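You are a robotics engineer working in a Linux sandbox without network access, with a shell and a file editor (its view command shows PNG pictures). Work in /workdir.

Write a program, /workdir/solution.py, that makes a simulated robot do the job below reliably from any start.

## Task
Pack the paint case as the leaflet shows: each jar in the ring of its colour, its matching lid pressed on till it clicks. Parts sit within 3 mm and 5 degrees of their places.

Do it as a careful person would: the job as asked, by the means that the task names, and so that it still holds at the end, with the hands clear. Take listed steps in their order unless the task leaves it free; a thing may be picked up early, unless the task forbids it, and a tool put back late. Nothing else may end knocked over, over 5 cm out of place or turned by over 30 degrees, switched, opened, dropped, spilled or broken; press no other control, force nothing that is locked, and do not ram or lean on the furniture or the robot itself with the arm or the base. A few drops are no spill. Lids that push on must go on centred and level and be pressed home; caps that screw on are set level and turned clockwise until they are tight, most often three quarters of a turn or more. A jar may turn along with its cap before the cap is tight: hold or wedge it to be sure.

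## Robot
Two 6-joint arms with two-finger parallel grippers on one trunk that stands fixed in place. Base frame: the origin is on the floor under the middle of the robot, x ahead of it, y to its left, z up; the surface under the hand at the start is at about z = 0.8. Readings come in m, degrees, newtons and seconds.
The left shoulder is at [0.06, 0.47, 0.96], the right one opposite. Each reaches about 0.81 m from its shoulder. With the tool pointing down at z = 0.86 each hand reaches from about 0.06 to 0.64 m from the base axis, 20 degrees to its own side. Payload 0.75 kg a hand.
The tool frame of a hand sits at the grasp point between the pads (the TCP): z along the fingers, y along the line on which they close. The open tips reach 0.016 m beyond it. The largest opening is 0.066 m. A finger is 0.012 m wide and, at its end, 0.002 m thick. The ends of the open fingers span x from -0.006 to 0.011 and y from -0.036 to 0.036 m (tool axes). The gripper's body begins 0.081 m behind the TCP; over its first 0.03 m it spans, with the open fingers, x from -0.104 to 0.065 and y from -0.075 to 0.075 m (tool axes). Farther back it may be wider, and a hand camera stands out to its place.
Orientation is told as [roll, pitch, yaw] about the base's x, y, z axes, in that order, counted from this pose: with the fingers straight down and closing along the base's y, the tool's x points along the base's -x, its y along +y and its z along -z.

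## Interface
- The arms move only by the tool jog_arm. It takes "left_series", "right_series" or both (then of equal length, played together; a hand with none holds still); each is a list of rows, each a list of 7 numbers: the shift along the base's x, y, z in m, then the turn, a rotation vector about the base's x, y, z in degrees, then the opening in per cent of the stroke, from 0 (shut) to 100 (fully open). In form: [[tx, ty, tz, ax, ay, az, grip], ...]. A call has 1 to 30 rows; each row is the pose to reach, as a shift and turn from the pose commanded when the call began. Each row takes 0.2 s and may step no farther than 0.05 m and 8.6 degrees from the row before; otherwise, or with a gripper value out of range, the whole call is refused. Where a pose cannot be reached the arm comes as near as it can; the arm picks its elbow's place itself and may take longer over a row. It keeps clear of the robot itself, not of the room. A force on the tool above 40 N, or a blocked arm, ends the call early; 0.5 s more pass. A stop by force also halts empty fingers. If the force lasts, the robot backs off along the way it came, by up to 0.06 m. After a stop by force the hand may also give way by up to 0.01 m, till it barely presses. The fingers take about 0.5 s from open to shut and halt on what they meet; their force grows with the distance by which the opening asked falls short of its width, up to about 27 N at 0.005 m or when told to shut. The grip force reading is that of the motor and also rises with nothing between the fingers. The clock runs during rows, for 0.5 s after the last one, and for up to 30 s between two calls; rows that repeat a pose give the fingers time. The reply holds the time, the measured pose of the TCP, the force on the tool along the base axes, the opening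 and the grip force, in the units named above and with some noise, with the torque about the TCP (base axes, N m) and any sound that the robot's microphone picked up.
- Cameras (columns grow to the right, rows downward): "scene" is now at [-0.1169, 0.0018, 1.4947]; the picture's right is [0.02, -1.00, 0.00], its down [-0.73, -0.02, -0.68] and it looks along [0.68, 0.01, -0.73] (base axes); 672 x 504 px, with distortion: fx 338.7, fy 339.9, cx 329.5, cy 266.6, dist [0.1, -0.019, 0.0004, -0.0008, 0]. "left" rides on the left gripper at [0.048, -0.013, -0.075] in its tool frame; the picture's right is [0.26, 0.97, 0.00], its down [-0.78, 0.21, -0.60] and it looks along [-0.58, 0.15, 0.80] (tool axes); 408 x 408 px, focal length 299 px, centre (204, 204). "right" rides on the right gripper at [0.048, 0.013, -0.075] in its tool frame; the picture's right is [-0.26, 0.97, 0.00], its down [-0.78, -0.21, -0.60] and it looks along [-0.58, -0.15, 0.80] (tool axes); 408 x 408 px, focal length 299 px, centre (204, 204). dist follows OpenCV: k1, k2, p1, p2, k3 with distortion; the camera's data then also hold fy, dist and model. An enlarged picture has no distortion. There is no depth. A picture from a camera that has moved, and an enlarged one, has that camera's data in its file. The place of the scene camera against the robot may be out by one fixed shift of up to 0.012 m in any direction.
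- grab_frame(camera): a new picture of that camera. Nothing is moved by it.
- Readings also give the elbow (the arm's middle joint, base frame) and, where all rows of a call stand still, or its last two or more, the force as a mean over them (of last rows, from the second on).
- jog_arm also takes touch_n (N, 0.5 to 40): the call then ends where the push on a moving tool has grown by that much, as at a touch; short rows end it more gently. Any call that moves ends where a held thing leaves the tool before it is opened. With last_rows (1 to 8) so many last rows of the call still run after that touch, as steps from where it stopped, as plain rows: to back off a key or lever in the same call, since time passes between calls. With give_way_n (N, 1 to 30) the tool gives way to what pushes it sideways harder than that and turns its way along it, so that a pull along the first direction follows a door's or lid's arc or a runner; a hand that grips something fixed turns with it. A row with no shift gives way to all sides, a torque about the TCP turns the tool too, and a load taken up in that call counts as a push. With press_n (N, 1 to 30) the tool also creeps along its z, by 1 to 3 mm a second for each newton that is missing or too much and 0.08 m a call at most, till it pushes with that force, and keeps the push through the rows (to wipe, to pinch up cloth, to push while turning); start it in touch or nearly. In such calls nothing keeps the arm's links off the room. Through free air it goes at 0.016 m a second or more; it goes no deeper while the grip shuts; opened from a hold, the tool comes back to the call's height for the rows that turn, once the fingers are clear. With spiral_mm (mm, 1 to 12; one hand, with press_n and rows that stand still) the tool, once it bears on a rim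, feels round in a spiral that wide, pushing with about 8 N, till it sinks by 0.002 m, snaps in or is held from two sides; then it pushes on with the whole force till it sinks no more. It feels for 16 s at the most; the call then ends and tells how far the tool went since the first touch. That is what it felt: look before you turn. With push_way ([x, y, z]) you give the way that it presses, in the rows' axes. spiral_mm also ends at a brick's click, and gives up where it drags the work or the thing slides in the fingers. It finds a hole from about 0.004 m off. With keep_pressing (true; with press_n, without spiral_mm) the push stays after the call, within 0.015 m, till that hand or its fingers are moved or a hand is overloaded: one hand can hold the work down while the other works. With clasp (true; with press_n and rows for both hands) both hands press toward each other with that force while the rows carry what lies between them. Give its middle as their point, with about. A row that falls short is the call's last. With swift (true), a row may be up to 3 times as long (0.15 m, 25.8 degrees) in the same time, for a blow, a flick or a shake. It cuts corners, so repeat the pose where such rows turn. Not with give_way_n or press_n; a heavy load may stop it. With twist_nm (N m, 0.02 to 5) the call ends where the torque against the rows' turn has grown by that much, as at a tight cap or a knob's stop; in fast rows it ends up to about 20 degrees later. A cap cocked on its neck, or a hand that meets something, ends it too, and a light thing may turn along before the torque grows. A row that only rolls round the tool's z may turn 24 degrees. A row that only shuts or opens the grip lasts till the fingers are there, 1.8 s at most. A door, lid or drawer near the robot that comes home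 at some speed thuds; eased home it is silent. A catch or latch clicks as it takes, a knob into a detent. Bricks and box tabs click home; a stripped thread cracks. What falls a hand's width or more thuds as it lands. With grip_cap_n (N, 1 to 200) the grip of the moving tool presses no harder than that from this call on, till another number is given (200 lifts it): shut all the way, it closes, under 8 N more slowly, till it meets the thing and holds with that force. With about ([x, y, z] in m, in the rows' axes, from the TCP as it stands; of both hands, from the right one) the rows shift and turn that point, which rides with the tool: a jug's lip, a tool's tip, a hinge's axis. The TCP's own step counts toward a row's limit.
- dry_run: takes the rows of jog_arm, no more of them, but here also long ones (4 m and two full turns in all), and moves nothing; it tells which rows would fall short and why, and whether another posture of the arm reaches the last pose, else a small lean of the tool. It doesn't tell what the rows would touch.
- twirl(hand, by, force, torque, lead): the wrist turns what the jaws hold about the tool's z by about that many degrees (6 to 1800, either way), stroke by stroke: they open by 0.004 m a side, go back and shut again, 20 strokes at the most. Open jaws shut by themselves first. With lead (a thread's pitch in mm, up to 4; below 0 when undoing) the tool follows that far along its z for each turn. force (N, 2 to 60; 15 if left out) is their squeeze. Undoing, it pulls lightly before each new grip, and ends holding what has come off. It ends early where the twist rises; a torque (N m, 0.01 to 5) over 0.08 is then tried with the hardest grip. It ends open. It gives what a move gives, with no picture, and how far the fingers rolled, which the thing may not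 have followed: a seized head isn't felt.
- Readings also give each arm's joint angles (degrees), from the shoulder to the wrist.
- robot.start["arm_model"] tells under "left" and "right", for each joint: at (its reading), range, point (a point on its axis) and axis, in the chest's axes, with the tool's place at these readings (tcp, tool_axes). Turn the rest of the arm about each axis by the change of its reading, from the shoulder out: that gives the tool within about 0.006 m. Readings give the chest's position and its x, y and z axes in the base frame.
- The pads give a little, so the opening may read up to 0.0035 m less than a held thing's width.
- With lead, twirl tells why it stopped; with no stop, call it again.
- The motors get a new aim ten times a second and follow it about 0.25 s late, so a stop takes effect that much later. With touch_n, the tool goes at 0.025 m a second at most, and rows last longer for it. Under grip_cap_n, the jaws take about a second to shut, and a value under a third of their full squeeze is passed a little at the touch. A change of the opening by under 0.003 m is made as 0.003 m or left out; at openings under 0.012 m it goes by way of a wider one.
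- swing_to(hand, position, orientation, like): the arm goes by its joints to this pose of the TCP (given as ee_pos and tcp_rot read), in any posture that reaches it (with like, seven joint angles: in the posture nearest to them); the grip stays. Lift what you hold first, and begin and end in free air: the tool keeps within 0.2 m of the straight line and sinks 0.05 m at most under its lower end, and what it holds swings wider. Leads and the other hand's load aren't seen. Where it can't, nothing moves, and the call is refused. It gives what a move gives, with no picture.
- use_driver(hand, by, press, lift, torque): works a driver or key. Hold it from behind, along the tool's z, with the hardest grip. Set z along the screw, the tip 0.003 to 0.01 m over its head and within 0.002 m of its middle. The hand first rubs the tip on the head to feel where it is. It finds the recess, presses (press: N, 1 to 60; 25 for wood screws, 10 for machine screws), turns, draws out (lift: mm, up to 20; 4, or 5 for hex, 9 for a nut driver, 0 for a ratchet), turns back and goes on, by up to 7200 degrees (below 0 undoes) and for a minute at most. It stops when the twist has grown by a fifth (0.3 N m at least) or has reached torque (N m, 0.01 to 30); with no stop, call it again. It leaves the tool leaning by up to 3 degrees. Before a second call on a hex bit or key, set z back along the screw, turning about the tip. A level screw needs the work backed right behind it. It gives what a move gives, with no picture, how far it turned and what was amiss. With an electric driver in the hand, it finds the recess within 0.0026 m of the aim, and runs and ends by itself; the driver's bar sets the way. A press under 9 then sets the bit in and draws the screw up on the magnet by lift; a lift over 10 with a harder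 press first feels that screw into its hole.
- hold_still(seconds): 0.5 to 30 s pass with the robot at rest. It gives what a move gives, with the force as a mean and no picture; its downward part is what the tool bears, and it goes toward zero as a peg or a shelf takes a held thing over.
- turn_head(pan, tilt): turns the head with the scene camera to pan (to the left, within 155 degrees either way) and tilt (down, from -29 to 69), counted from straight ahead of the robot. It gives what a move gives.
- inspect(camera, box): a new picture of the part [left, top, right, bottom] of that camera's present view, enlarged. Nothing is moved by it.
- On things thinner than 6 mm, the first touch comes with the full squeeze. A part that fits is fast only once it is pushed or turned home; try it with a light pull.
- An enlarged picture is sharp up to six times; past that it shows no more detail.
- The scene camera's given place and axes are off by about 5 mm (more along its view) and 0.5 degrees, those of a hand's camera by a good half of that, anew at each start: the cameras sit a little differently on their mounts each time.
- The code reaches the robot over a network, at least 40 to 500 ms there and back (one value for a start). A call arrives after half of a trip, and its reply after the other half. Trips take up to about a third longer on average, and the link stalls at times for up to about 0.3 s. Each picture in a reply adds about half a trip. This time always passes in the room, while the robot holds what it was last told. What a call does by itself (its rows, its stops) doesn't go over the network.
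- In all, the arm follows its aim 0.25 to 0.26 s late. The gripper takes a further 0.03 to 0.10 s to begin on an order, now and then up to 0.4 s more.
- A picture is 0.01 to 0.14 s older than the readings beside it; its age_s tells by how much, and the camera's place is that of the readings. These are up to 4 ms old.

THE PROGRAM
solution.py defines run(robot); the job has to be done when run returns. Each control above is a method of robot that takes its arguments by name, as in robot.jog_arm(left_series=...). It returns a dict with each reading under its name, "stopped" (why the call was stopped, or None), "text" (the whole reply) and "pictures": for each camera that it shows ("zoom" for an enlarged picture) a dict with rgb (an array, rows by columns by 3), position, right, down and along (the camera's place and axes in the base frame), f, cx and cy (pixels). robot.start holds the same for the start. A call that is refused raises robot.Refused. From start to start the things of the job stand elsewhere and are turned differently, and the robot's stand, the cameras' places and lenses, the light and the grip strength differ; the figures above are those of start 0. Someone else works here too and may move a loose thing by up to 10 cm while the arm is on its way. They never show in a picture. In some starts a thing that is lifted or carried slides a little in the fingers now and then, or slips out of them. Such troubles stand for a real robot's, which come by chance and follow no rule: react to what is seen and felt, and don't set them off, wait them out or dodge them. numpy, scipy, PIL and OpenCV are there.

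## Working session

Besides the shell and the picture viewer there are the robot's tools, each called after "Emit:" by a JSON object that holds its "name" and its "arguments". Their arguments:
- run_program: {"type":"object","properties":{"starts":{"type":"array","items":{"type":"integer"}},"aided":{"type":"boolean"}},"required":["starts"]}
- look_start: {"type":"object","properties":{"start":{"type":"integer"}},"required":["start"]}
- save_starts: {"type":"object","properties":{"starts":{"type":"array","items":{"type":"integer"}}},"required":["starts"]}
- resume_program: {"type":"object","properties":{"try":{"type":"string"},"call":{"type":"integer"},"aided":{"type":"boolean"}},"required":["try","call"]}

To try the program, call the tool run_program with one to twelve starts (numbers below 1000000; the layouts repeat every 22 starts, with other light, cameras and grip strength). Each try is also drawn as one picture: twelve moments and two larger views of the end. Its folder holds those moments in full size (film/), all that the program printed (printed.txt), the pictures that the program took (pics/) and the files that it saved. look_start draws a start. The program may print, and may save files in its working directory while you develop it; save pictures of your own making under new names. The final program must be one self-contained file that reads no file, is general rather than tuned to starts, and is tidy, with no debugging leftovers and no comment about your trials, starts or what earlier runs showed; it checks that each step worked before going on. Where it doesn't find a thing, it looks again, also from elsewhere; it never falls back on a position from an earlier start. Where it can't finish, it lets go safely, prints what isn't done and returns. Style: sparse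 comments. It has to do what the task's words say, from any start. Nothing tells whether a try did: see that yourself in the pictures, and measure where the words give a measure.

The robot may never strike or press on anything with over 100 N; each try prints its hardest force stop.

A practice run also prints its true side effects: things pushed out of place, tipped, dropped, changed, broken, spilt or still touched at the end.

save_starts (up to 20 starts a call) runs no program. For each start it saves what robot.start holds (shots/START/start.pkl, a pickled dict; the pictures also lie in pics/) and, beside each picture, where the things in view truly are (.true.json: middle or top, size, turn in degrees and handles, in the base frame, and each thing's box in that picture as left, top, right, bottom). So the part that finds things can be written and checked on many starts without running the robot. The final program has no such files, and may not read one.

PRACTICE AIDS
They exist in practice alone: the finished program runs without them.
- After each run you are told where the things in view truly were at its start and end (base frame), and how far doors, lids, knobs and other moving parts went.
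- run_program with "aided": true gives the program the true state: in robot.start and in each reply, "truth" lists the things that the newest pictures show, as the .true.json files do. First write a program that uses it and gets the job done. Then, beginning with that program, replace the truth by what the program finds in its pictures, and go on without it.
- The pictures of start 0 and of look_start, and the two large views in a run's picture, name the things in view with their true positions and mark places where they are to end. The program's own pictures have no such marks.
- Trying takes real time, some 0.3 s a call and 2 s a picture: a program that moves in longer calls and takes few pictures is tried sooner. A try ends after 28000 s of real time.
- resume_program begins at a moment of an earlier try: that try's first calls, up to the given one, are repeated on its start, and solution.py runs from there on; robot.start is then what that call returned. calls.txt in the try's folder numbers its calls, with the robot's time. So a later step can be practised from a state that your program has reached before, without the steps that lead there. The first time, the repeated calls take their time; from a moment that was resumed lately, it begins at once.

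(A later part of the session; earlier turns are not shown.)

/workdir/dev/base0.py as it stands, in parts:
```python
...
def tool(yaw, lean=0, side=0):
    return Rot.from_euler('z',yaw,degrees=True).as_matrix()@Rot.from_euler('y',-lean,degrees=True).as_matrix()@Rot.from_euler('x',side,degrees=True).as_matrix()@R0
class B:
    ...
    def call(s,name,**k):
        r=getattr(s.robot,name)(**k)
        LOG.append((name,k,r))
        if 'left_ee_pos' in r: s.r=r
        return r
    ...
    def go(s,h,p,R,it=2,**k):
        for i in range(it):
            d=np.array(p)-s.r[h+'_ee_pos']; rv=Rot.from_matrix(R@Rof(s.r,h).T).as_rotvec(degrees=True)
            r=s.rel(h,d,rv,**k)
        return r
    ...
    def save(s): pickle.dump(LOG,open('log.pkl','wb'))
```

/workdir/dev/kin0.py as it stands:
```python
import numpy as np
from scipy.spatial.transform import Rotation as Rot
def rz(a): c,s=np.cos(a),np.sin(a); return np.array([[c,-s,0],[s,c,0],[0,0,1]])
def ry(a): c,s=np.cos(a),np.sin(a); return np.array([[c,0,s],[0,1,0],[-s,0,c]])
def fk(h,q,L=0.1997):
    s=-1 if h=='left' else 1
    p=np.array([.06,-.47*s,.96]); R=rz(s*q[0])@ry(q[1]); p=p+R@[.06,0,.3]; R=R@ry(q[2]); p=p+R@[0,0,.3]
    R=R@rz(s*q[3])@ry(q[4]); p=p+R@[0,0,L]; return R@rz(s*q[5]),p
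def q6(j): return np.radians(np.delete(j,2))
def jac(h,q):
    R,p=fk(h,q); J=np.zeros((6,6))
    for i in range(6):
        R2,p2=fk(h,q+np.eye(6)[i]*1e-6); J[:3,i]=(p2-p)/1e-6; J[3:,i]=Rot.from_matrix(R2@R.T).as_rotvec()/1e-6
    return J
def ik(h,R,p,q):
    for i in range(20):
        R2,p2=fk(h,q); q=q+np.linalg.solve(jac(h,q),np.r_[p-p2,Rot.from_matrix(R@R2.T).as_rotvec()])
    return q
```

```bash
cd /workdir; cat > dev/meas4.py <<'E'
import pickle,sys; sys.path.insert(0,'dev')
from kin0 import *
import matplotlib
E
python3 dev/meas4.py; cat > dev/meas4.py <<'E'
import pickle,sys; sys.path.insert(0,'dev')
from kin0 import *
np.set_printoptions(precision=2,suppress=True,linewidth=190,floatmode='fixed',sign=' ')
R0=np.diag([-1.,1,-1]); h='left'
L=pickle.load(open(sys.argv[1]+'/log.pkl','rb'))
Rof=lambda r: Rot.from_euler('xyz', r[h+'_tcp_rot'], degrees=True).as_matrix()@R0
r=L[0][2]; p=np.array(r[h+'_ee_pos']); R=Rof(r); p0=None
for i,(n,k,r) in enumerate(L[1:]):
    if n=='jog_arm' and h+'_series' in k:
        row=k[h+'_series'][-1]; p=p+row[:3]; R=Rot.from_rotvec(row[3:6],degrees=True).as_matrix()@R
    else: row=[0]*6
    if h+'_ee_pos' not in r: continue
    q=ik(h,Rof(r),np.array(r[h+'_ee_pos']),q6(r[h+'_joint angles'])); qc=ik(h,R,p,q)
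    if i==2: p0=np.array(r[h+'_ee_pos'])
    if p0 is not None and (i<36 or i%2 or i>112): print(i,n[:1],np.round(np.array(row[:3])*1e3,1),'pos',np.round((r[h+'_ee_pos']-p0)*1e3,1),'e',np.degrees(qc-q),'tau',jac(h,q).T@np.r_[r[h+'_wrist_force'],r[h+'_torque']])
E
python3 dev/meas4.py runs/006_start8 | sed 's/\([0-9]\.[0-9]\)0\b/\1/g' | cut -c1-170
```

```text
2 j [  0.0   0.0 -30.0] pos [ 0.0  0.0  0.0] e [ 0.16  0.05  0.67 -0.77 -0.57  0.33] tau [ 0.06 -1.61 -1.34  0.12 -0.17  0.08]
3 h [ 0.0  0.0  0.0] pos [ 0.0 -0.1 -1.0] e [ 0.16 -0.02  0.58 -0.77 -0.42  0.32] tau [-0.1 -1.95 -1.26  0.04  0.05  0.05]
4 h [ 0.0  0.0  0.0] pos [-0.1  0.0 -1.3] e [ 0.16 -0.01  0.51 -0.76 -0.35  0.31] tau [-0.28 -1.88 -1.24  0.0  0.05  0.08]
5 h [ 0.0  0.0  0.0] pos [-0.1  0.0 -1.5] e [ 0.11 -0.03  0.51 -0.65 -0.35  0.22] tau [-0.11 -1.75 -1.07  0.04  0.1  0.06]
6 h [ 0.0  0.0  0.0] pos [-0.2  0.2 -2.0] e [ 0.13 -0.08  0.5 -0.67 -0.39  0.24] tau [ 0.0 -1.21 -0.45  0.1  0.34  0.05]
7 h [ 0.0  0.0  0.0] pos [-0.4  0.3 -2.9] e [ 0.12 -0.15  0.45 -0.69 -0.37  0.24] tau [-0.47 -1.04 -0.44 -0.1  0.19  0.01]
8 h [ 0.0  0.0  0.0] pos [-0.6  0.6 -3.7] e [ 0.14 -0.19  0.36 -0.74 -0.34  0.38] tau [-0.02 -0.41  0.24  0.08  0.4  0.05]
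9 j [ 0.0  0.0  2.0] pos [-0.6  0.7 -3.8] e [ 0.15 -0.3  0.12 -0.73  0.01  0.37] tau [ 0.16 -0.44 -0.17  0.11 -0.13  0.03]
10 j [ 0.0  0.0  2.0] pos [-1.0  1.5 -4.1] e [ 0.15 -0.4 -0.15 -0.66  0.17  0.32] tau [-0.31  0.98  1.16 -0.04  0.25  0.05]
11 j [ 0.0  0.0  2.0] pos [-1.4  2.0 -4.2] e [ 0.17 -0.51 -0.36 -0.7  0.29  0.34] tau [ 0.4  0.4 -0.4  0.14 -0.68  0.01]
12 j [ 0.0  0.0  2.0] pos [-2.1  3.2 -4.1] e [ 0.18 -0.61 -0.53 -0.68  0.15  0.34] tau [ 0.21  2.09  2.5  0.16  0.8  0.02]
13 j [ 0.0  0.0  2.0] pos [-2.4  3.6 -3.6] e [ 0.16 -0.73 -0.61 -0.61  0.13  0.28] tau [ 0.18  2.71  2.38  0.1  0.45  0.02]
14 j [ 0.0  0.0  2.0] pos [-2.4  3.2 -2.1] e [ 0.14 -0.87 -0.46 -0.63  0.03  0.26] tau [-0.09  2.48  2.11  0.0  0.34  0.02]
15 j [ 0.0  0.0  2.0] pos [-2.6  3.6 -1.9] e [ 0.16 -0.94 -0.7 -0.65  0.24  0.27] tau [ 0.36  2.38  1.62  0.16 -0.01  0.02]
16 j [ 0.0  0.0  2.0] pos [-2.8  4.3 -1.1] e [ 0.17 -1.01 -0.81 -0.59  0.2  0.25] tau [-0.03  2.81  1.32  0.03 -0.42 -0.02]
17 j [ 0.0  0.0 -2.0] pos [-2.5  3.9  0.1] e [ 0.2 -0.86 -0.42 -0.69 -0.21  0.34] tau [ 0.15  2.24  0.91  0.08 -0.22  0.03]
18 j [ 0.0  0.0 -2.0] pos [-1.7  2.9  0.3] e [ 0.16 -0.74 -0.22 -0.6 -0.15  0.28] tau [ 0.04 -0.19 -2.57  0.03 -1.66  0.03]
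19 j [ 0.0  0.0 -2.0] pos [-0.9  2.3  0.4] e [ 0.22 -0.68  0.07 -0.67 -0.28  0.38] tau [-0.09 -0.76 -3.52 -0.08 -2.13 -0.0]
20 j [ 0.0  0.0 -2.0] pos [-0.8  2.1 -0.1] e [ 0.2 -0.52  0.09 -0.63 -0.26  0.35] tau [-0.3 -1.1 -2.96 -0.13 -1.55  0.01]
21 j [ 0.0  0.0 -2.0] pos [-1.0  2.1 -0.1] e [ 0.17 -0.32  0.15 -0.61 -0.43  0.32] tau [-0.07 -1.32 -3.12 -0.06 -1.59 -0.01]
22 j [ 0.0  0.0 -2.0] pos [-0.9  1.6 -1.7] e [ 0.17 -0.32  0.21 -0.7 -0.37  0.37] tau [ 0.27 -1.13 -2.6  0.08 -1.28 -0.01]
23 j [ 0.0  0.0 -2.0] pos [-1.1  2.5 -3.7] e [ 0.22 -0.16 -0.05 -0.7 -0.27  0.43] tau [ 0.57 -1.29 -1.95  0.22 -0.69  0.01]
24 j [ 0.0  0.0 -2.0] pos [-0.5  1.9 -3.9] e [ 0.21 -0.03  0.07 -0.64 -0.22  0.39] tau [-0.25 -1.45 -2.38 -0.09 -0.99  0.02]
25 j [ 0.0  0.0 -2.0] pos [-1.1  2.3 -5.6] e [ 0.19  0.06 -0.0 -0.66 -0.33  0.39] tau [ 0.26 -1.44 -2.33  0.1 -0.94  0.02]
26 j [ 0.0  0.0 -2.0] pos [-0.5  1.8 -5.8] e [ 0.24  0.15  0.17 -0.74 -0.39  0.48] tau [ 0.15 -1.86 -2.1  0.05 -0.6  0.01]
27 j [ 0.0  0.0 -2.0] pos [-0.6  1.8 -6.8] e [ 0.22  0.29  0.14 -0.72 -0.4  0.46] tau [ 0.19 -1.51 -1.38  0.07 -0.19  0.02]
28 j [ 0.0  0.0 -2.0] pos [-1.1  1.9 -8.7] e [ 0.18  0.43 -0.09 -0.7 -0.21  0.51] tau [ 0.45 -2.18 -2.02  0.15 -0.42  0.01]
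29 j [ 0.0  0.0  2.0] pos [-1.1  2.0 -9.0] e [ 0.19  0.24 -0.23 -0.72  0.02  0.53] tau [ 0.25 -1.29 -1.78  0.11 -0.75  0.02]
30 j [ 0.0  0.0  2.0] pos [-1.3  2.3 -9.2] e [ 0.21  0.12 -0.45 -0.74  0.27  0.53] tau [ 0.39 -0.02  0.69  0.2  0.31  0.03]
31 j [ 0.0  0.0  2.0] pos [-1.8  3.6 -9.0] e [ 0.25  0.01 -0.58 -0.73  0.1  0.56] tau [ 0.19  1.24  2.73  0.12  1.31  0.0]
32 j [ 0.0  0.0  2.0] pos [-2.4  4.1 -9.2] e [ 0.2 -0.11 -0.81 -0.65  0.23  0.46] tau [ 0.09  1.36  2.35  0.07  0.98 -0.02]
33 j [ 0.8  0.6  0.0] pos [-2.4  4.0 -9.0] e [ 0.07 -0.12 -0.75 -0.62  0.18  0.33] tau [ 0.4  1.0  1.6  0.19  0.59 -0.01]
34 j [ 0.8  0.6  0.0] pos [-2.0  4.2 -8.9] e [-0.0 -0.14 -0.7 -0.59  0.14  0.14] tau [ 0.02  1.13  2.66  0.06  1.3  0.03]
35 j [ 0.8  0.6  0.0] pos [ 0.1  5.8 -8.8] e [ 0.2 -0.15 -0.66 -0.63  0.11  0.35] tau [ 0.14  1.2  2.33  0.04  1.06 -0.02]
37 j [ 0.8  0.6  0.0] pos [ 1.3  6.8 -8.5] e [ 0.11 -0.14 -0.61 -0.52  0.04  0.32] tau [-0.29  1.43  2.94 -0.15  1.38 -0.05]
39 j [ 0.8  0.6  0.0] pos [ 2.5  7.5 -8.0] e [ 0.03 -0.1 -0.6 -0.48  0.07  0.22] tau [ 0.41  1.57  3.05  0.11  1.4 -0.01]
41 j [-0.8 -0.6 -0.0] pos [ 4.7  8.6 -7.5] e [ 0.35 -0.16 -0.39 -0.63 -0.05  0.52] tau [ 0.24  1.5  2.39  0.11  1.1  0.03]
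43 j [-0.8 -0.6 -0.0] pos [ 3.8  7.7 -7.4] e [ 0.44 -0.18 -0.35 -0.65 -0.07  0.61] tau [-0.08  1.56  2.75 -0.04  1.28 -0.01]
45 j [-0.8 -0.6 -0.0] pos [ 1.9  6.3 -7.1] e [ 0.4 -0.13 -0.37 -0.64 -0.1  0.57] tau [-0.35  0.68  1.53 -0.06  0.72  0.03]
47 j [-0.8 -0.6 -0.0] pos [ 0.3  4.5 -7.0] e [ 0.4 -0.17 -0.27 -0.76 -0.12  0.62] tau [-0.17 -0.43 -0.38  0.03 -0.04  0.01]
49 j [-0.8 -0.6 -0.0] pos [-1.3  3.3 -6.7] e [ 0.39 -0.07 -0.39 -0.73 -0.01  0.6] tau [ 0.21  0.62  0.65  0.17  0.11  0.01]
51 j [-0.8 -0.6 -0.0] pos [-2.8  2.0 -7.0] e [ 0.38 -0.1 -0.42 -0.72  0.04  0.48] tau [-0.77  1.03  1.97 -0.18  0.85  0.04]
53 j [ 0.8  0.6  0.0] pos [-3.1  1.5 -6.4] e [ 0.32 -0.1 -0.29 -0.71 -0.09  0.42] tau [ 0.08  0.51  1.48  0.12  0.7  0.02]
55 j [ 0.8  0.6  0.0] pos [-3.1  1.4 -6.4] e [ 0.07 -0.12 -0.25 -0.66 -0.11  0.15] tau [-0.38 -0.2  0.04 -0.07  0.1  0.03]
57 j [ 1.3 -1.5  0.0] pos [-1.4  2.7 -6.5] e [ 0.2  0.24 -0.86 -0.7  0.15  0.39] tau [ 0.09  1.22  3.34  0.09  1.82  0.04]
59 j [ 1.3 -1.5  0.0] pos [ 1.8 -1.1 -4.2] e [ 0.17  0.44 -0.78 -0.6  0.25  0.32] tau [-0.12  0.72  3.73  0.0  2.27  0.0]
61 j [ 1.3 -1.5  0.0] pos [ 5.1 -4.2 -4.1] e [ 0.25  0.29 -0.51 -0.63  0.04  0.41] tau [ 0.04  0.76  3.63  0.04  2.25 -0.0]
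63 j [ 1.3 -1.5  0.0] pos [ 7.4 -7.1 -3.4] e [ 0.23  0.39 -0.55 -0.63 -0.03  0.39] tau [-0.2  1.14  4.03 -0.04  2.42  0.01]
65 j [-1.3  1.5 -0.0] pos [ 8.4 -8.4 -4.2] e [ 0.23  0.03 -0.09 -0.63 -0.12  0.39] tau [-0.04 -0.92  0.11 -0.03  0.51 -0.01]
67 j [-1.3  1.5 -0.0] pos [ 6.3 -5.6 -9.0] e [ 0.26 -0.73  0.29 -0.66 -0.35  0.42] tau [-0.03 -0.68 -2.88 -0.04 -1.7  0.02]
69 j [-1.3  1.5 -0.0] pos [  3.1  -1.5 -14.4] e [ 0.25 -1.22  0.08 -0.59 -0.28  0.47] tau [ 0.13 -0.12 -4.34 -0.02 -3.02 -0.02]
71 j [-1.3  1.5 -0.0] pos [  0.4   1.7 -15.5] e [ 0.3 -1.24 -0.12 -0.71 -0.03  0.56] tau [ 0.15  0.3 -4.01  0.02 -2.91 -0.02]
73 j [-1.3  1.5 -0.0] pos [ -1.9   4.6 -14.8] e [ 0.31 -1.26  0.03 -0.71 -0.17  0.59] tau [ 0.14  0.3 -4.1  0.02 -2.97 -0.0]
75 j [-1.3  1.5 -0.0] pos [ -4.3   7.7 -14.1] e [ 0.33 -1.23  0.12 -0.72 -0.27  0.62] tau [ 0.11  0.39 -3.96  0.03 -2.84  0.01]
77 j [ 1.3 -1.5  0.0] pos [ -6.1   9.7 -13.8] e [ 0.32 -0.72 -0.68 -0.71 -0.0  0.6] tau [ 0.47  1.74  1.27  0.25  0.2  0.03]
79 j [ 1.3 -1.5  0.0] pos [-3.1  6.1 -8.0] e [ 0.28  0.02 -0.79 -0.62  0.18  0.44] tau [-0.03  1.18  3.04  0.04  1.52 -0.01]
81 j [ 0.0  0.0  0.0] pos [-1.5  4.3 -4.8] e [ 0.35  0.41 -0.83 -0.79  0.27  0.68] tau [-0.33  0.79  3.04 -0.11  1.9 -0.01]
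83 j [ 0.0  0.0  0.0] pos [-1.3  4.1 -4.5] e [ 0.32  0.37 -0.71 -0.69  0.18  0.71] tau [ 0.28 -0.21  1.99  0.1  1.61 -0.03]
85 j [ 0.0  0.0  0.0] pos [-1.4  3.8 -4.4] e [ 0.31  0.35 -0.66 -0.75  0.16  0.43] tau [-0.02  0.18  1.93 -0.08  1.26 -0.03]
87 j [ 0.0  0.0  0.0] pos [-1.3  3.3 -4.6] e [ 0.25  0.3 -0.63 -0.65  0.26  0.03] tau [-0.48 -0.89 -0.92 -0.09 -0.09  0.07]
89 j [ 0.0  0.0  0.0] pos [-2.0  3.3 -4.4] e [ 0.19  0.2 -0.39 -0.67 -0.2  0.38] tau [ 0.24 -0.56  0.82  0.01  0.96 -0.01]
91 j [ 0.0  0.0  0.0] pos [-1.7  3.1 -4.4] e [ 0.15  0.18 -0.37 -0.54 -0.12  0.29] tau [-0.08 -0.49  0.26  0.09  0.59  0.07]
93 j [ 0.0  0.0  0.0] pos [-1.4  2.9 -4.1] e [ 0.2  0.27 -0.48 -0.63  0.12  0.55] tau [-0.08  1.04  3.86  0.16  2.25  0.09]
95 j [ 0.0  0.0  0.0] pos [-1.4  3.5 -4.1] e [ 0.22  0.47 -0.84 -0.54  0.45  0.49] tau [-0.33  0.83  3.82  0.01  2.34  0.04]
97 j [ 0.0  0.0  0.0] pos [-1.2  2.6 -4.0] e [ 0.2  0.13 -0.23 -0.62 -0.11  0.61] tau [-0.12 -0.53  0.17  0.08  0.56  0.03]
99 j [ 0.0  0.0  0.0] pos [-0.6  2.1 -7.6] e [ 0.24 -0.59  0.31 -0.7 -0.52  0.71] tau [ 0.27 -1.07 -3.01  0.03 -1.63 -0.0]
101 j [ 0.0  0.0  0.0] pos [ -1.0   2.0 -12.0] e [ 0.21 -1.12  0.37 -0.75 -0.52  0.84] tau [-0.41  0.36 -3.43 -0.09 -2.47  0.04]
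103 j [ 0.0  0.0  0.0] pos [ -0.8   2.7 -13.5] e [ 0.27 -0.95 -0.25 -0.71  0.22  0.37] tau [ 0.23  0.85 -2.55 -0.01 -2.47 -0.04]
105 j [ 0.0  0.0  0.0] pos [ -1.8   4.6 -12.6] e [ 0.45 -0.58 -0.67 -1.08  0.14  0.6] tau [-0.39  2.25  2.07 -0.03  0.39  0.02]
107 j [ 0.0  0.0  0.0] pos [ -0.8   4.9 -12.1] e [ 0.52 -0.54 -0.63 -0.99  0.2  0.86] tau [-0.07  1.16 -0.67  0.04 -0.93 -0.0]
109 j [ 0.0  0.0  0.0] pos [ -1.0   4.3 -11.7] e [ 0.28 -0.52 -0.62 -0.47  0.26  0.38] tau [-0.09  0.43 -0.94  0.02 -0.88  0.02]
111 j [ 0.0  0.0  0.0] pos [ -1.8   4.1 -11.7] e [ 0.24 -0.52 -0.6 -0.59  0.13  0.38] tau [ 0.09  0.93 -0.55 -0.04 -0.76 -0.03]
113 j [ 0.0  0.0  0.0] pos [ -1.3   3.5 -11.1] e [ 0.18 -0.48 -0.58 -0.42  0.31  0.32] tau [ 0.31  0.87 -0.52  0.06 -0.78 -0.02]
114 j [ 0.0  0.0  0.0] pos [ -2.1   4.4 -11.4] e [ 0.2 -0.46 -0.64 -0.51  0.04  0.47] tau [ 0.23  0.55 -0.77  0.02 -0.62 -0.01]
115 j [ 0.0  0.0  0.0] pos [ -0.7   5.2 -11.2] e [ 0.51 -0.46 -0.61 -0.86  0.09  0.74] tau [ 0.16  0.78  0.06  0.2 -0.16  0.05]
116 j [ 0.0  0.0  0.0] pos [ -0.3   4.9 -11.0] e [ 0.59 -0.44 -0.61 -1.05  0.22  0.83] tau [-0.35 -0.14 -1.96 -0.02 -1.19  0.07]
117 h [ 0.0  0.0  0.0] pos [ -0.3   4.9 -10.9] e [ 0.6 -0.43 -0.6 -1.07  0.21  0.94] tau [-0.18 -0.3 -2.05 -0.02 -1.2  0.01]
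118 h [ 0.0  0.0  0.0] pos [ -0.3   4.9 -10.9] e [ 0.6 -0.43 -0.6 -1.07  0.21  0.94] tau [-0.52  0.01 -1.54 -0.1 -0.94  0.05]
119 h [ 0.0  0.0  0.0] pos [ -0.3   4.9 -10.7] e [ 0.6 -0.42 -0.58 -1.07  0.18  0.94] tau [-0.32 -0.14 -1.71 -0.04 -1.04  0.02]
120 h [ 0.0  0.0  0.0] pos [ -0.3   4.8 -10.4] e [ 0.58 -0.36 -0.63 -1.05  0.27  0.92] tau [-0.01  0.17 -1.29  0.11 -0.87  0.03]
121 h [ 0.0  0.0  0.0] pos [ -0.4   4.8 -10.1] e [ 0.57 -0.33 -0.62 -1.05  0.23  0.91] tau [-0.33  0.38 -1.02 -0.07 -0.81  0.02]
122 h [ 0.0  0.0  0.0] pos [-1.1  4.7 -9.0] e [ 0.42 -0.22 -0.59 -0.8  0.03  0.65] tau [-0.28  1.32  1.88 -0.0  0.71  0.01]Traceback (most recent call last):
  File "/workdir/dev/meas4.py", line 3, in <module>
    import matplotlib
ModuleNotFoundError: No module named 'matplotlib'
```

```bash
cd /workdir; cat dev/base0.py dev/kin0.py > solution.py; cat >> solution.py <<'E'
def run(robot):
    b=B(robot); rng=np.random.default_rng(0); np.set_printoptions(precision=2,suppress=True,linewidth=150)
    h='left'
    b.go('right',[0.33,-0.4,1.1],tool(0),it=1)
    out={}
    for P,R in (([0.38,0.08,0.92],tool(-40,10)),([0.53,0.03,0.92],tool(-90,25))):
        b.go(h,P,R,it=2)
        cur=[Rof(b.r,h),np.array(b.r[h+'_ee_pos'])]
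        q0=ik(h,cur[0],cur[1],q6(b.r[h+'_joint angles'])); Rb,pb=cur[0].copy(),cur[1].copy()
        def send(poses):
            rows=[[*map(float,p-cur[1]),*map(float,Rot.from_matrix(R@cur[0].T).as_rotvec(degrees=True)),100] for R,p in poses]
            r=b.call('jog_arm',left_series=rows); cur[0],cur[1]=poses[-1]
            return r
        band=np.radians([.25,.85,.55,.35,.4,.3])
        sg=np.sign(np.linalg.solve(jac(h,q0),[0,0,-1,0,0,0])); print('down',np.linalg.solve(jac(h,q0),[0,0,-1,0,0,0]))
        for pat in 'ABCDE':
            E=[]
            for i in range(12):
                p=pb+np.r_[rng.uniform(-.002,.002,2),0]; R=Rot.from_rotvec(rng.uniform(-.5,.5,3),degrees=True).as_matrix()@Rb
                q=ik(h,R,p,q0)
                if pat=='A': poses=[(R,p+[0,0,z]) for z in (.02,.02,.015,.01,.005,0)]
                if pat=='B': poses=[fk(h,q+band*a) for a in (-2,-2,1.6,1.6,-1.25,-1.25,1,1,-.8,-.8,.5,0)]
                if pat=='C': poses=[fk(h,q-sg*band*a) for a in (4,4,3,2,1,0)]
                if pat=='D': poses=[fk(h,q-sg*band*a) for a in (3,3,3,1,-1,-1,-1,0)]
                if pat=='E': poses=[fk(h,q+band*a) for a in (-2,2,-1.8,1.8,-1.6,1.6,-1.4,1.4,-1.2,1.2,-1,1,-.5,0)]
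                r=send(poses); e=np.r_[(r[h+'_ee_pos']-p)*1e3,Rot.from_matrix(Rof(r,h)@R.T).as_rotvec(degrees=True)]
                if i%4==3:
                    r2=b.call('hold_still',seconds=3); print('   creep',(np.array(r2[h+'_ee_pos'])-r[h+'_ee_pos'])*1e3)
                E.append(e)
            print(pat,'mean',np.mean(E,0),'sd',np.std(E,0),flush=True)
    b.save()
E
```

```text
(no output)
```

Emit:
{"name": "run_program", "arguments": {"starts": [8]}}

```text
start 8: the program crashed; ended at 245 s after 102 calls; force stops 0; side effects: none; picture: runs/007_start8/film.png
truly, at the start (base frame, m): beech paint case middle [0.38, 0.01, 0.817], turned -90.0 degrees; white pigment jar middle [0.357, 0.364, 0.831], turned 26.0 degrees; yellow pigment jar middle [0.44, 0.312, 0.831], turned -90.0 degrees; red pigment jar middle [0.427, 0.456, 0.831], turned -89.0 degrees; green pigment jar middle [0.445, 0.206, 0.831], turned -70.0 degrees; blue pigment jar middle [0.37, 0.456, 0.831], turned -90.0 degrees; black pigment jar middle [0.427, 0.399, 0.831], turned -92.0 degrees; pale divider middle [0.388, -0.262, 0.828], turned -86.0 degrees; dark divider middle [0.438, -0.259, 0.828], turned -86.0 degrees; teal stone muller middle [0.458, -0.401, 0.844], turned 155.0 degrees; brown binder bottle middle [0.321, -0.235, 0.851], turned 92.0 degrees; white mixing cup middle [0.276, -0.381, 0.836], turned 82.0 degrees; pink brush soap middle [0.311, -0.303, 0.837], turned -86.0 degrees; white jar lid middle [0.306, 0.482, 0.814], turned -165.0 degrees; yellow jar lid middle [0.3, 0.312, 0.814], turned -90.0 degrees; red jar lid middle [0.376, 0.222, 0.814], turned -167.0 degrees
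truly, at the end (base frame, m): beech paint case middle [0.38, 0.01, 0.817], turned -90.0 degrees; white pigment jar middle [0.357, 0.364, 0.831], turned 26.0 degrees; yellow pigment jar middle [0.44, 0.312, 0.831], turned -90.0 degrees; red pigment jar middle [0.427, 0.456, 0.831], turned -89.0 degrees; green pigment jar middle [0.445, 0.206, 0.831], turned -70.0 degrees; blue pigment jar middle [0.37, 0.456, 0.831], turned -90.0 degrees; black pigment jar middle [0.427, 0.399, 0.831], turned -92.0 degrees; pale divider middle [0.388, -0.262, 0.828], turned -86.0 degrees; dark divider middle [0.438, -0.259, 0.828], turned -86.0 degrees; teal stone muller middle [0.458, -0.401, 0.844], turned 155.0 degrees; brown binder bottle middle [0.321, -0.235, 0.851], turned 92.0 degrees; white mixing cup middle [0.276, -0.381, 0.836], turned 82.0 degrees; pink brush soap middle [0.311, -0.303, 0.837], turned -86.0 degrees; white jar lid middle [0.306, 0.482, 0.814], turned -165.0 degrees; yellow jar lid middle [0.3, 0.312, 0.814], turned -90.0 degrees; red jar lid middle [0.376, 0.222, 0.814], turned -167.0 degrees
down [ 0.    1.02  1.81 -0.06 -2.82  0.12]
   creep [-0.2  0.2 -0.4]
   creep [-0.3  0.3 -0.9]
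   creep [-0.3  0.  -0.5]
A mean [ 2.06 -1.05  2.57 -0.5  -0.46 -0.47] sd [0.51 0.68 2.11 0.19 0.16 0.16]
   creep [-0.2  0.1  0.1]
   creep [ 0.  -0.2 -0.4]
   creep [0. 0. 0.]
B mean [ 1.6  -0.15 -3.71 -0.04 -0.09 -0.36] sd [0.65 0.81 1.43 0.18 0.13 0.13]
   creep [ 0.5  0.6 -2.4]
   creep [-0.3 -0.3 -1.1]
   creep [ 0.1  0.  -1.9]
C mean [ 2.31 -1.02  4.48 -0.88 -0.6  -0.31] sd [0.42 0.51 0.48 0.09 0.09 0.12]
   creep [-0.1  0.   0.3]
   creep [ 0.4 -0.4  0.3]
   creep [0.3 0.  0.9]
D mean [ 0.18 -0.69 -5.67  0.12  0.02 -0.53] sd [0.8  0.62 1.21 0.06 0.11 0.14]
   creep [-0.3  0.4  1.1]
   creep [ 0.  -0.2  0.3]
   creep [-0.2  0.2 -0.1]
E mean [ 1.09 -0.16 -4.1  -0.03 -0.11 -0.37] sd [0.76 0.63 1.71 0.16 0.15 0.06]
down [ -0.   -10.69  24.84   0.3  -13.29  -4.86]
   creep [ 0.1 -0.1  1. ]
   creep [0.4 0.1 2. ]
   creep [-0.1  0.3  2.3]
A mean [-5.16  5.32 26.69  0.16 -0.33  0.45] sd [ 2.39  2.48 19.53  0.43  0.54  0.31]
   creep [0.3 0.3 2.3]
Traceback (most recent call last):
  File "solution.py", line 78, in run
    r=send(poses); e=np.r_[(r[h+'_ee_pos']-p)*1e3,Rot.from_matrix(Rof(r,h)@R.T).as_rotvec(degrees=True)]
  File "solution.py", line 64, in send
    r=b.call('jog_arm',left_series=rows); cur[0],cur[1]=poses[-1]
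  File "solution.py", line 13, in call
    r=getattr(s.robot,name)(**k)
Refused: row 1 steps farther than a row can; nothing moved
```

```bash
cd /workdir; cat $(ls -d runs/* | tail -1)/printed.txt
```

```text
down [ 0.    1.02  1.81 -0.06 -2.82  0.12]
   creep [-0.2  0.2 -0.4]
   creep [-0.3  0.3 -0.9]
   creep [-0.3  0.  -0.5]
A mean [ 2.06 -1.05  2.57 -0.5  -0.46 -0.47] sd [0.51 0.68 2.11 0.19 0.16 0.16]
   creep [-0.2  0.1  0.1]
   creep [ 0.  -0.2 -0.4]
   creep [0. 0. 0.]
B mean [ 1.6  -0.15 -3.71 -0.04 -0.09 -0.36] sd [0.65 0.81 1.43 0.18 0.13 0.13]
   creep [ 0.5  0.6 -2.4]
   creep [-0.3 -0.3 -1.1]
   creep [ 0.1  0.  -1.9]
C mean [ 2.31 -1.02  4.48 -0.88 -0.6  -0.31] sd [0.42 0.51 0.48 0.09 0.09 0.12]
   creep [-0.1  0.   0.3]
   creep [ 0.4 -0.4  0.3]
   creep [0.3 0.  0.9]
D mean [ 0.18 -0.69 -5.67  0.12  0.02 -0.53] sd [0.8  0.62 1.21 0.06 0.11 0.14]
   creep [-0.3  0.4  1.1]
   creep [ 0.  -0.2  0.3]
   creep [-0.2  0.2 -0.1]
E mean [ 1.09 -0.16 -4.1  -0.03 -0.11 -0.37] sd [0.76 0.63 1.71 0.16 0.15 0.06]
down [ -0.   -10.69  24.84   0.3  -13.29  -4.86]
   creep [ 0.1 -0.1  1. ]
   creep [0.4 0.1 2. ]
   creep [-0.1  0.3  2.3]
A mean [-5.16  5.32 26.69  0.16 -0.33  0.45] sd [ 2.39  2.48 19.53  0.43  0.54  0.31]
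   creep [0.3 0.3 2.3]
Traceback (most recent call last):
  File "solution.py", line 78, in run
    r=send(poses); e=np.r_[(r[h+'_ee_pos']-p)*1e3,Rot.from_matrix(Rof(r,h)@R.T).as_rotvec(degrees=True)]
  File "solution.py", line 64, in send
    r=b.call('jog_arm',left_series=rows); cur[0],cur[1]=poses[-1]
  File "solution.py", line 13, in call
    r=getattr(s.robot,name)(**k)
Refused: row 1 steps farther than a row can; nothing moved
```

```bash
cd /workdir; cat dev/base0.py dev/kin0.py > solution.py; cat >> solution.py <<'E'
def run(robot):
    b=B(robot); rng=np.random.default_rng(0); np.set_printoptions(precision=2,suppress=True,linewidth=250)
    h='left'
    b.go('right',[0.33,-0.4,1.1],tool(0),it=1)
    try:
        b.go(h,[0.38,0.08,0.94],tool(-40,10),it=2)
        cur=[Rof(b.r,h),np.array(b.r[h+'_ee_pos'])]
        meas=lambda: ik(h,Rof(b.r,h),np.array(b.r[h+'_ee_pos']),q6(b.r[h+'_joint angles']))
        q0=meas()
        def send(poses):
            rows=[[*map(float,p-cur[1]),*map(float,Rot.from_matrix(R@cur[0].T).as_rotvec(degrees=True)),100] for R,p in poses]
            r=b.call('jog_arm',left_series=rows); cur[0],cur[1]=poses[-1]
            return r
        for j,st in enumerate((.06,.15,.12,.12,.1,.1)):
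            q=q0.copy(); Q=[]
            for sg,n in ((1,16),(-1,24),(1,8)):
                for i in range(n):
                    q[j]+=np.radians(st*sg); send([fk(h,q)]*2); Q.append(np.degrees(np.r_[q[j]-q0[j],meas()-q0]))
            Q=np.array(Q); print('joint',j,'step',st); print(' '.join('%d'%round(v*100) for v in Q[:,j+1])); print('   others range',np.ptp(Q[:,1:],axis=0))
    finally: b.save()
E
```

```text
(no output)
```

Emit:
{"name": "run_program", "arguments": {"starts": [8], "aided": true}}

```text
start 8: the program ran to its end; ended at 310 s after 291 calls; force stops 0; side effects: none; picture: runs/008_start8/film.png
truly, at the start (base frame, m): beech paint case middle [0.38, 0.01, 0.817], turned -90.0 degrees; white pigment jar middle [0.357, 0.364, 0.831], turned 26.0 degrees; yellow pigment jar middle [0.44, 0.312, 0.831], turned -90.0 degrees; red pigment jar middle [0.427, 0.456, 0.831], turned -89.0 degrees; green pigment jar middle [0.445, 0.206, 0.831], turned -70.0 degrees; blue pigment jar middle [0.37, 0.456, 0.831], turned -90.0 degrees; black pigment jar middle [0.427, 0.399, 0.831], turned -92.0 degrees; pale divider middle [0.388, -0.262, 0.828], turned -86.0 degrees; dark divider middle [0.438, -0.259, 0.828], turned -86.0 degrees; teal stone muller middle [0.458, -0.401, 0.844], turned 155.0 degrees; brown binder bottle middle [0.321, -0.235, 0.851], turned 92.0 degrees; white mixing cup middle [0.276, -0.381, 0.836], turned 82.0 degrees; pink brush soap middle [0.311, -0.303, 0.837], turned -86.0 degrees; white jar lid middle [0.306, 0.482, 0.814], turned -165.0 degrees; yellow jar lid middle [0.3, 0.312, 0.814], turned -90.0 degrees; red jar lid middle [0.376, 0.222, 0.814], turned -167.0 degrees
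truly, at the end (base frame, m): beech paint case middle [0.38, 0.01, 0.817], turned -90.0 degrees; white pigment jar middle [0.357, 0.364, 0.831], turned 26.0 degrees; yellow pigment jar middle [0.44, 0.312, 0.831], turned -90.0 degrees; red pigment jar middle [0.427, 0.456, 0.831], turned -89.0 degrees; green pigment jar middle [0.445, 0.206, 0.831], turned -70.0 degrees; blue pigment jar middle [0.37, 0.456, 0.831], turned -90.0 degrees; black pigment jar middle [0.427, 0.399, 0.831], turned -92.0 degrees; pale divider middle [0.388, -0.262, 0.828], turned -86.0 degrees; dark divider middle [0.438, -0.259, 0.828], turned -86.0 degrees; teal stone muller middle [0.458, -0.401, 0.844], turned 155.0 degrees; brown binder bottle middle [0.321, -0.235, 0.851], turned 92.0 degrees; white mixing cup middle [0.276, -0.381, 0.836], turned 82.0 degrees; pink brush soap middle [0.311, -0.303, 0.837], turned -86.0 degrees; white jar lid middle [0.306, 0.482, 0.814], turned -165.0 degrees; yellow jar lid middle [0.3, 0.312, 0.814], turned -90.0 degrees; red jar lid middle [0.376, 0.222, 0.814], turned -167.0 degrees
joint 0 step 0.06
-2 -2 -3 0 0 -1 15 15 26 26 26 27 36 41 45 50 51 51 51 51 51 38 38 38 38 36 26 21 13 13 3 -5 -20 -20 -20 -20 -40 -40 -56 -56 -57 -57 -57 -55 -53 -52 -35 -35
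   others range [1.07 0.23 0.27 0.32 0.72 0.46]
joint 1 step 0.15
31 31 33 51 55 86 89 119 121 122 149 154 160 167 210 217 217 217 218 219 218 220 220 217 215 215 212 203 188 173 165 163 124 122 119 102 100 61 54 54 53 41 45 43 41 39 40 38
   others range [0.15 1.89 0.45 0.31 0.66 0.25]
joint 2 step 0.12
-30 13 30 27 42 31 34 86 97 111 113 125 164 164 194 196 199 199 197 196 135 141 135 104 76 70 70 73 23 28 23 17 11 -17 -50 -47 -48 -62 -79 -74 -77 -66 -63 -61 -46 -44 -44 -43
   others range [0.06 0.15 2.78 0.2  0.81 0.17]
joint 3 step 0.12
-18 -18 -18 -16 -18 24 27 56 56 68 68 68 89 89 120 153 153 133 134 133 110 110 90 80 80 58 58 47 46 39 28 28 -24 -24 -46 -63 -78 -78 -88 -88 -88 -88 -100 -88 -88 -88 -60 -60
   others range [0.24 0.15 0.53 2.53 0.54 0.35]
joint 4 step 0.1
-54 -42 -47 -52 -41 2 6 2 16 61 81 67 67 68 77 124 127 88 87 89 92 95 64 67 56 53 56 29 29 21 21 -22 -22 -21 -34 -33 -72 -75 -74 -72 -71 -69 -71 -71 -71 -74 -8 -8
   others range [0.16 0.11 0.47 0.6  2.02 0.36]
joint 5 step 0.1
-61 -61 -61 22 21 21 21 21 58 59 59 70 70 105 105 105 105 106 106 106 104 90 98 99 88 88 50 49 34 32 33 -27 -27 -27 -27 -67 -67 -67 -59 -59 -59 -59 -60 -60 -60 -67 -67 -67
   others range [0.16 0.13 0.23 0.48 0.33 1.73]
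```

```bash
cd /workdir; cat $(ls -d runs/* | tail -1)/printed.txt
```

```text
joint 0 step 0.06
-2 -2 -3 0 0 -1 15 15 26 26 26 27 36 41 45 50 51 51 51 51 51 38 38 38 38 36 26 21 13 13 3 -5 -20 -20 -20 -20 -40 -40 -56 -56 -57 -57 -57 -55 -53 -52 -35 -35
   others range [1.07 0.23 0.27 0.32 0.72 0.46]
joint 1 step 0.15
31 31 33 51 55 86 89 119 121 122 149 154 160 167 210 217 217 217 218 219 218 220 220 217 215 215 212 203 188 173 165 163 124 122 119 102 100 61 54 54 53 41 45 43 41 39 40 38
   others range [0.15 1.89 0.45 0.31 0.66 0.25]
joint 2 step 0.12
-30 13 30 27 42 31 34 86 97 111 113 125 164 164 194 196 199 199 197 196 135 141 135 104 76 70 70 73 23 28 23 17 11 -17 -50 -47 -48 -62 -79 -74 -77 -66 -63 -61 -46 -44 -44 -43
   others range [0.06 0.15 2.78 0.2  0.81 0.17]
joint 3 step 0.12
-18 -18 -18 -16 -18 24 27 56 56 68 68 68 89 89 120 153 153 133 134 133 110 110 90 80 80 58 58 47 46 39 28 28 -24 -24 -46 -63 -78 -78 -88 -88 -88 -88 -100 -88 -88 -88 -60 -60
   others range [0.24 0.15 0.53 2.53 0.54 0.35]
joint 4 step 0.1
-54 -42 -47 -52 -41 2 6 2 16 61 81 67 67 68 77 124 127 88 87 89 92 95 64 67 56 53 56 29 29 21 21 -22 -22 -21 -34 -33 -72 -75 -74 -72 -71 -69 -71 -71 -71 -74 -8 -8
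   others range [0.16 0.11 0.47 0.6  2.02 0.36]
joint 5 step 0.1
-61 -61 -61 22 21 21 21 21 58 59 59 70 70 105 105 105 105 106 106 106 104 90 98 99 88 88 50 49 34 32 33 -27 -27 -27 -27 -67 -67 -67 -59 -59 -59 -59 -60 -60 -60 -67 -67 -67
   others range [0.16 0.13 0.23 0.48 0.33 1.73]
```

```bash
cd /workdir; cat > dev/meas5.py <<'E'
import pickle,sys; sys.path.insert(0,'dev')
from kin0 import *
import cv2
R0=np.diag([-1.,1,-1]); h='left'
L=pickle.load(open(sys.argv[1]+'/log.pkl','rb'))
Rof=lambda r: Rot.from_euler('xyz', r[h+'_tcp_rot'], degrees=True).as_matrix()@R0
r=L[3][2]; p=np.array(r[h+'_ee_pos']); R=Rof(r); Q=[];C=[];F=[];P=[]
for i,(n,k,r) in enumerate(L[4:]):
    if n=='jog_arm' and h+'_series' in k:
        row=k[h+'_series'][-1]; p=p+row[:3]; R=Rot.from_rotvec(row[3:6],degrees=True).as_matrix()@R
    if h+'_ee_pos' not in r: continue
    q=ik(h,Rof(r),np.array(r[h+'_ee_pos']),q6(r[h+'_joint angles'])); qc=ik(h,R,p,q); Q.append(q); C.append(qc); P.append(np.r_[(r[h+'_ee_pos']-p)*1e3,Rot.from_matrix(Rof(r)@R.T).as_rotvec(degrees=True)*5])
Q=np.degrees(Q-C[0]); C=np.degrees(C-C[0]);P=np.array(P)
im=np.full((1200,1300,3),255,np.uint8)
for j in range(6):
    for A,col in ((C,(0,0,255)),(Q,(0,0,0))):
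        pts=np.c_[np.arange(len(A))*1290/len(A),110+j*190-A[:,j]*45].astype(np.int32); cv2.polylines(im,[pts],False,col,1,cv2.LINE_AA)
cv2.imwrite('/tmp/a.png',im)
print(L[20][2]['text'])
E
python3 dev/meas5.py runs/008_start8 | head -30
```

```text
clock: 23.6
left_ee_pos: [0.3773, 0.0754, 0.9391]
left_tcp_rot: [-0.2, -10.4, -41.2]
left_wrist_force: [0.6, 0.1, 1.2]
left_torque: [0.1, 0.07, -0.06]
left_width: 0.066
left_grip_force: 0.0
left_joint angles: [51.9, 24.7, 0.0, 79.2, -1.8, 65.8, 11.2]
left_elbow: [0.171, 0.329, 1.208]
right_ee_pos: [0.3303, -0.4002, 1.1024]
right_tcp_rot: [0.9, 0.3, 0.0]
right_wrist_force: [3.2, 1.6, 0.9]
right_torque: [-0.03, -0.08, -0.02]
right_width: 0.066
right_grip_force: 0.1
right_joint angles: [13.8, -14.6, 0.0, 97.6, 0.9, 97.2, 13.9]
right_elbow: [0.042, -0.4741, 1.265]
left joints allow a turn about the tool's z of: [180.0, -160.0]
chest position: [-0.0003, 0.0001, 0.9599]
chest axes: [[1.0, 0.0, 0.0], [0.0, 1.0, 0.0], [0.0, 0.0, 1.0]]
head pan, tilt: [4.8, 48.3]
```

View /tmp/a.png

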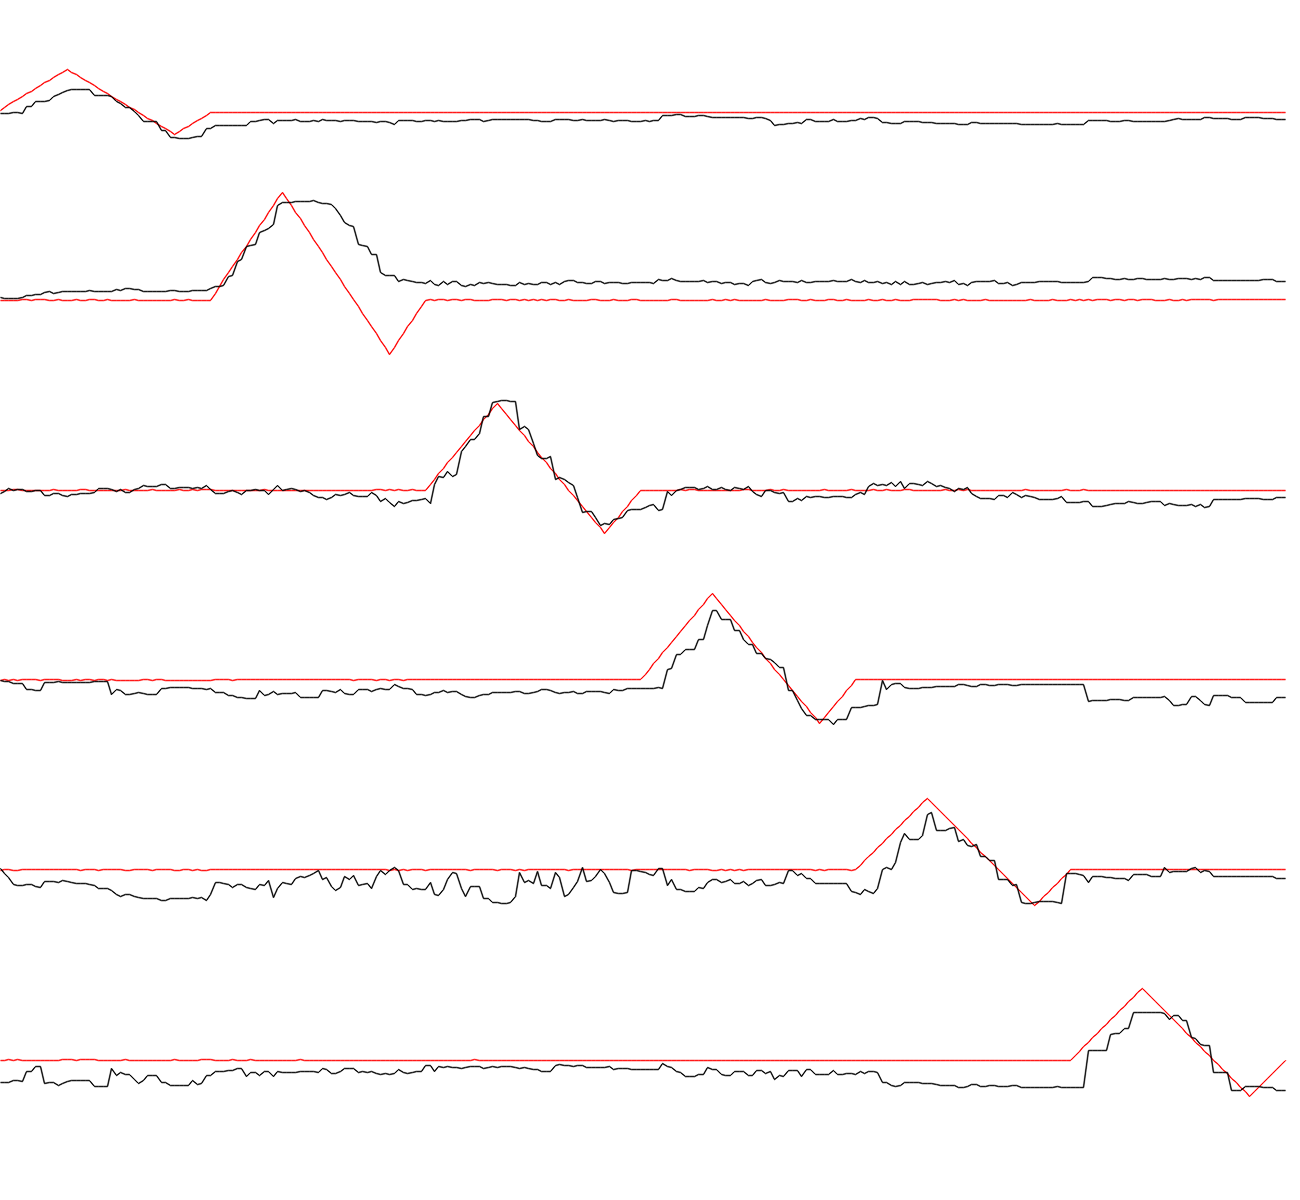

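```bash
cd /workdir
cat dev/base0.py dev/kin0.py > solution.py; cat >> solution.py <<'E'
def run(robot):
    b=B(robot)
    T={t['name']:t for t in robot.start['truth']}; C=np.array(T['beech paint case']['centre'])
    def park(h): sg=1 if h=='left' else -1; b.go(h,[0.30,0.5*sg,1.12],tool(0),it=1,step=.045)
    def aim(h,P,dyaw=0,extra=0):
        sg=1 if h=='left' else -1; d=np.array(P[:2])-[.06,.47*sg]; az=np.degrees(np.arctan2(d[1],d[0]))
        for lean in range(0,60,2):
            R=tool(az+dyaw,lean+extra); w=np.array(P)-.2*R[:,2]-[.06,.47*sg,.96]
            if np.linalg.norm(w)<.585: break
        return b.go(h,P,R,it=1,step=.045)
    try:
        park('left'); park('right')
        b.call('turn_head',pan=0,tilt=50)
        p=b.call('grab_frame',camera='scene')['pictures']['scene']
        d=C-p['position']; y0=d@p['down']/(d@p['along'])
        F=1400
        for j in (-.5,.5):
            for i in (-1.5,-.5,.5,1.5):
                pts=np.array([[(i*640+a*330)/F,y0+(j*470+c*245)/F] for a in (-1,1) for c in (-1,1)]); r2=(pts**2).sum(1)
                uv=pts*(1+p['dist'][0]*r2+p['dist'][1]*r2**2)[:,None]*[p['f'],p['fy']]+[p['cx'],p['cy']]
                box=[max(0,uv[:,0].min()),max(0,uv[:,1].min()),min(672,uv[:,0].max()),min(504,uv[:,1].max())]
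                try: b.call('inspect',camera='scene',box=[float(v) for v in box])
                except Exception as e: print(e,box)
        u=p['cx']+p['f']*(d@p['right'])/(d@p['along']); v=p['cy']+p['f']*y0; w=.19/(d@p['along'])*p['f']
        b.call('inspect',camera='scene',box=[u-w,v-.75*w,u+w,v+.75*w])
        for h,sg in (('left',1),('right',-1)):
            for dz,dyaw,ex in ((.16,0,0),(.11,25,5),(.11,-25,5)):
                aim(h,C+[0.01,0.03+.02*sg,dz],dyaw,ex); b.call('grab_frame',camera=h)
            names=['red pigment jar','green pigment jar','white jar lid'] if sg>0 else ['teal stone muller','white mixing cup','pale divider']
            for n in names:
                if n in T: aim(h,[*T[n]['centre'][:2],.95]); b.call('grab_frame',camera=h)
            park(h)
    finally: b.save()
E
```

```text
(no output)
```

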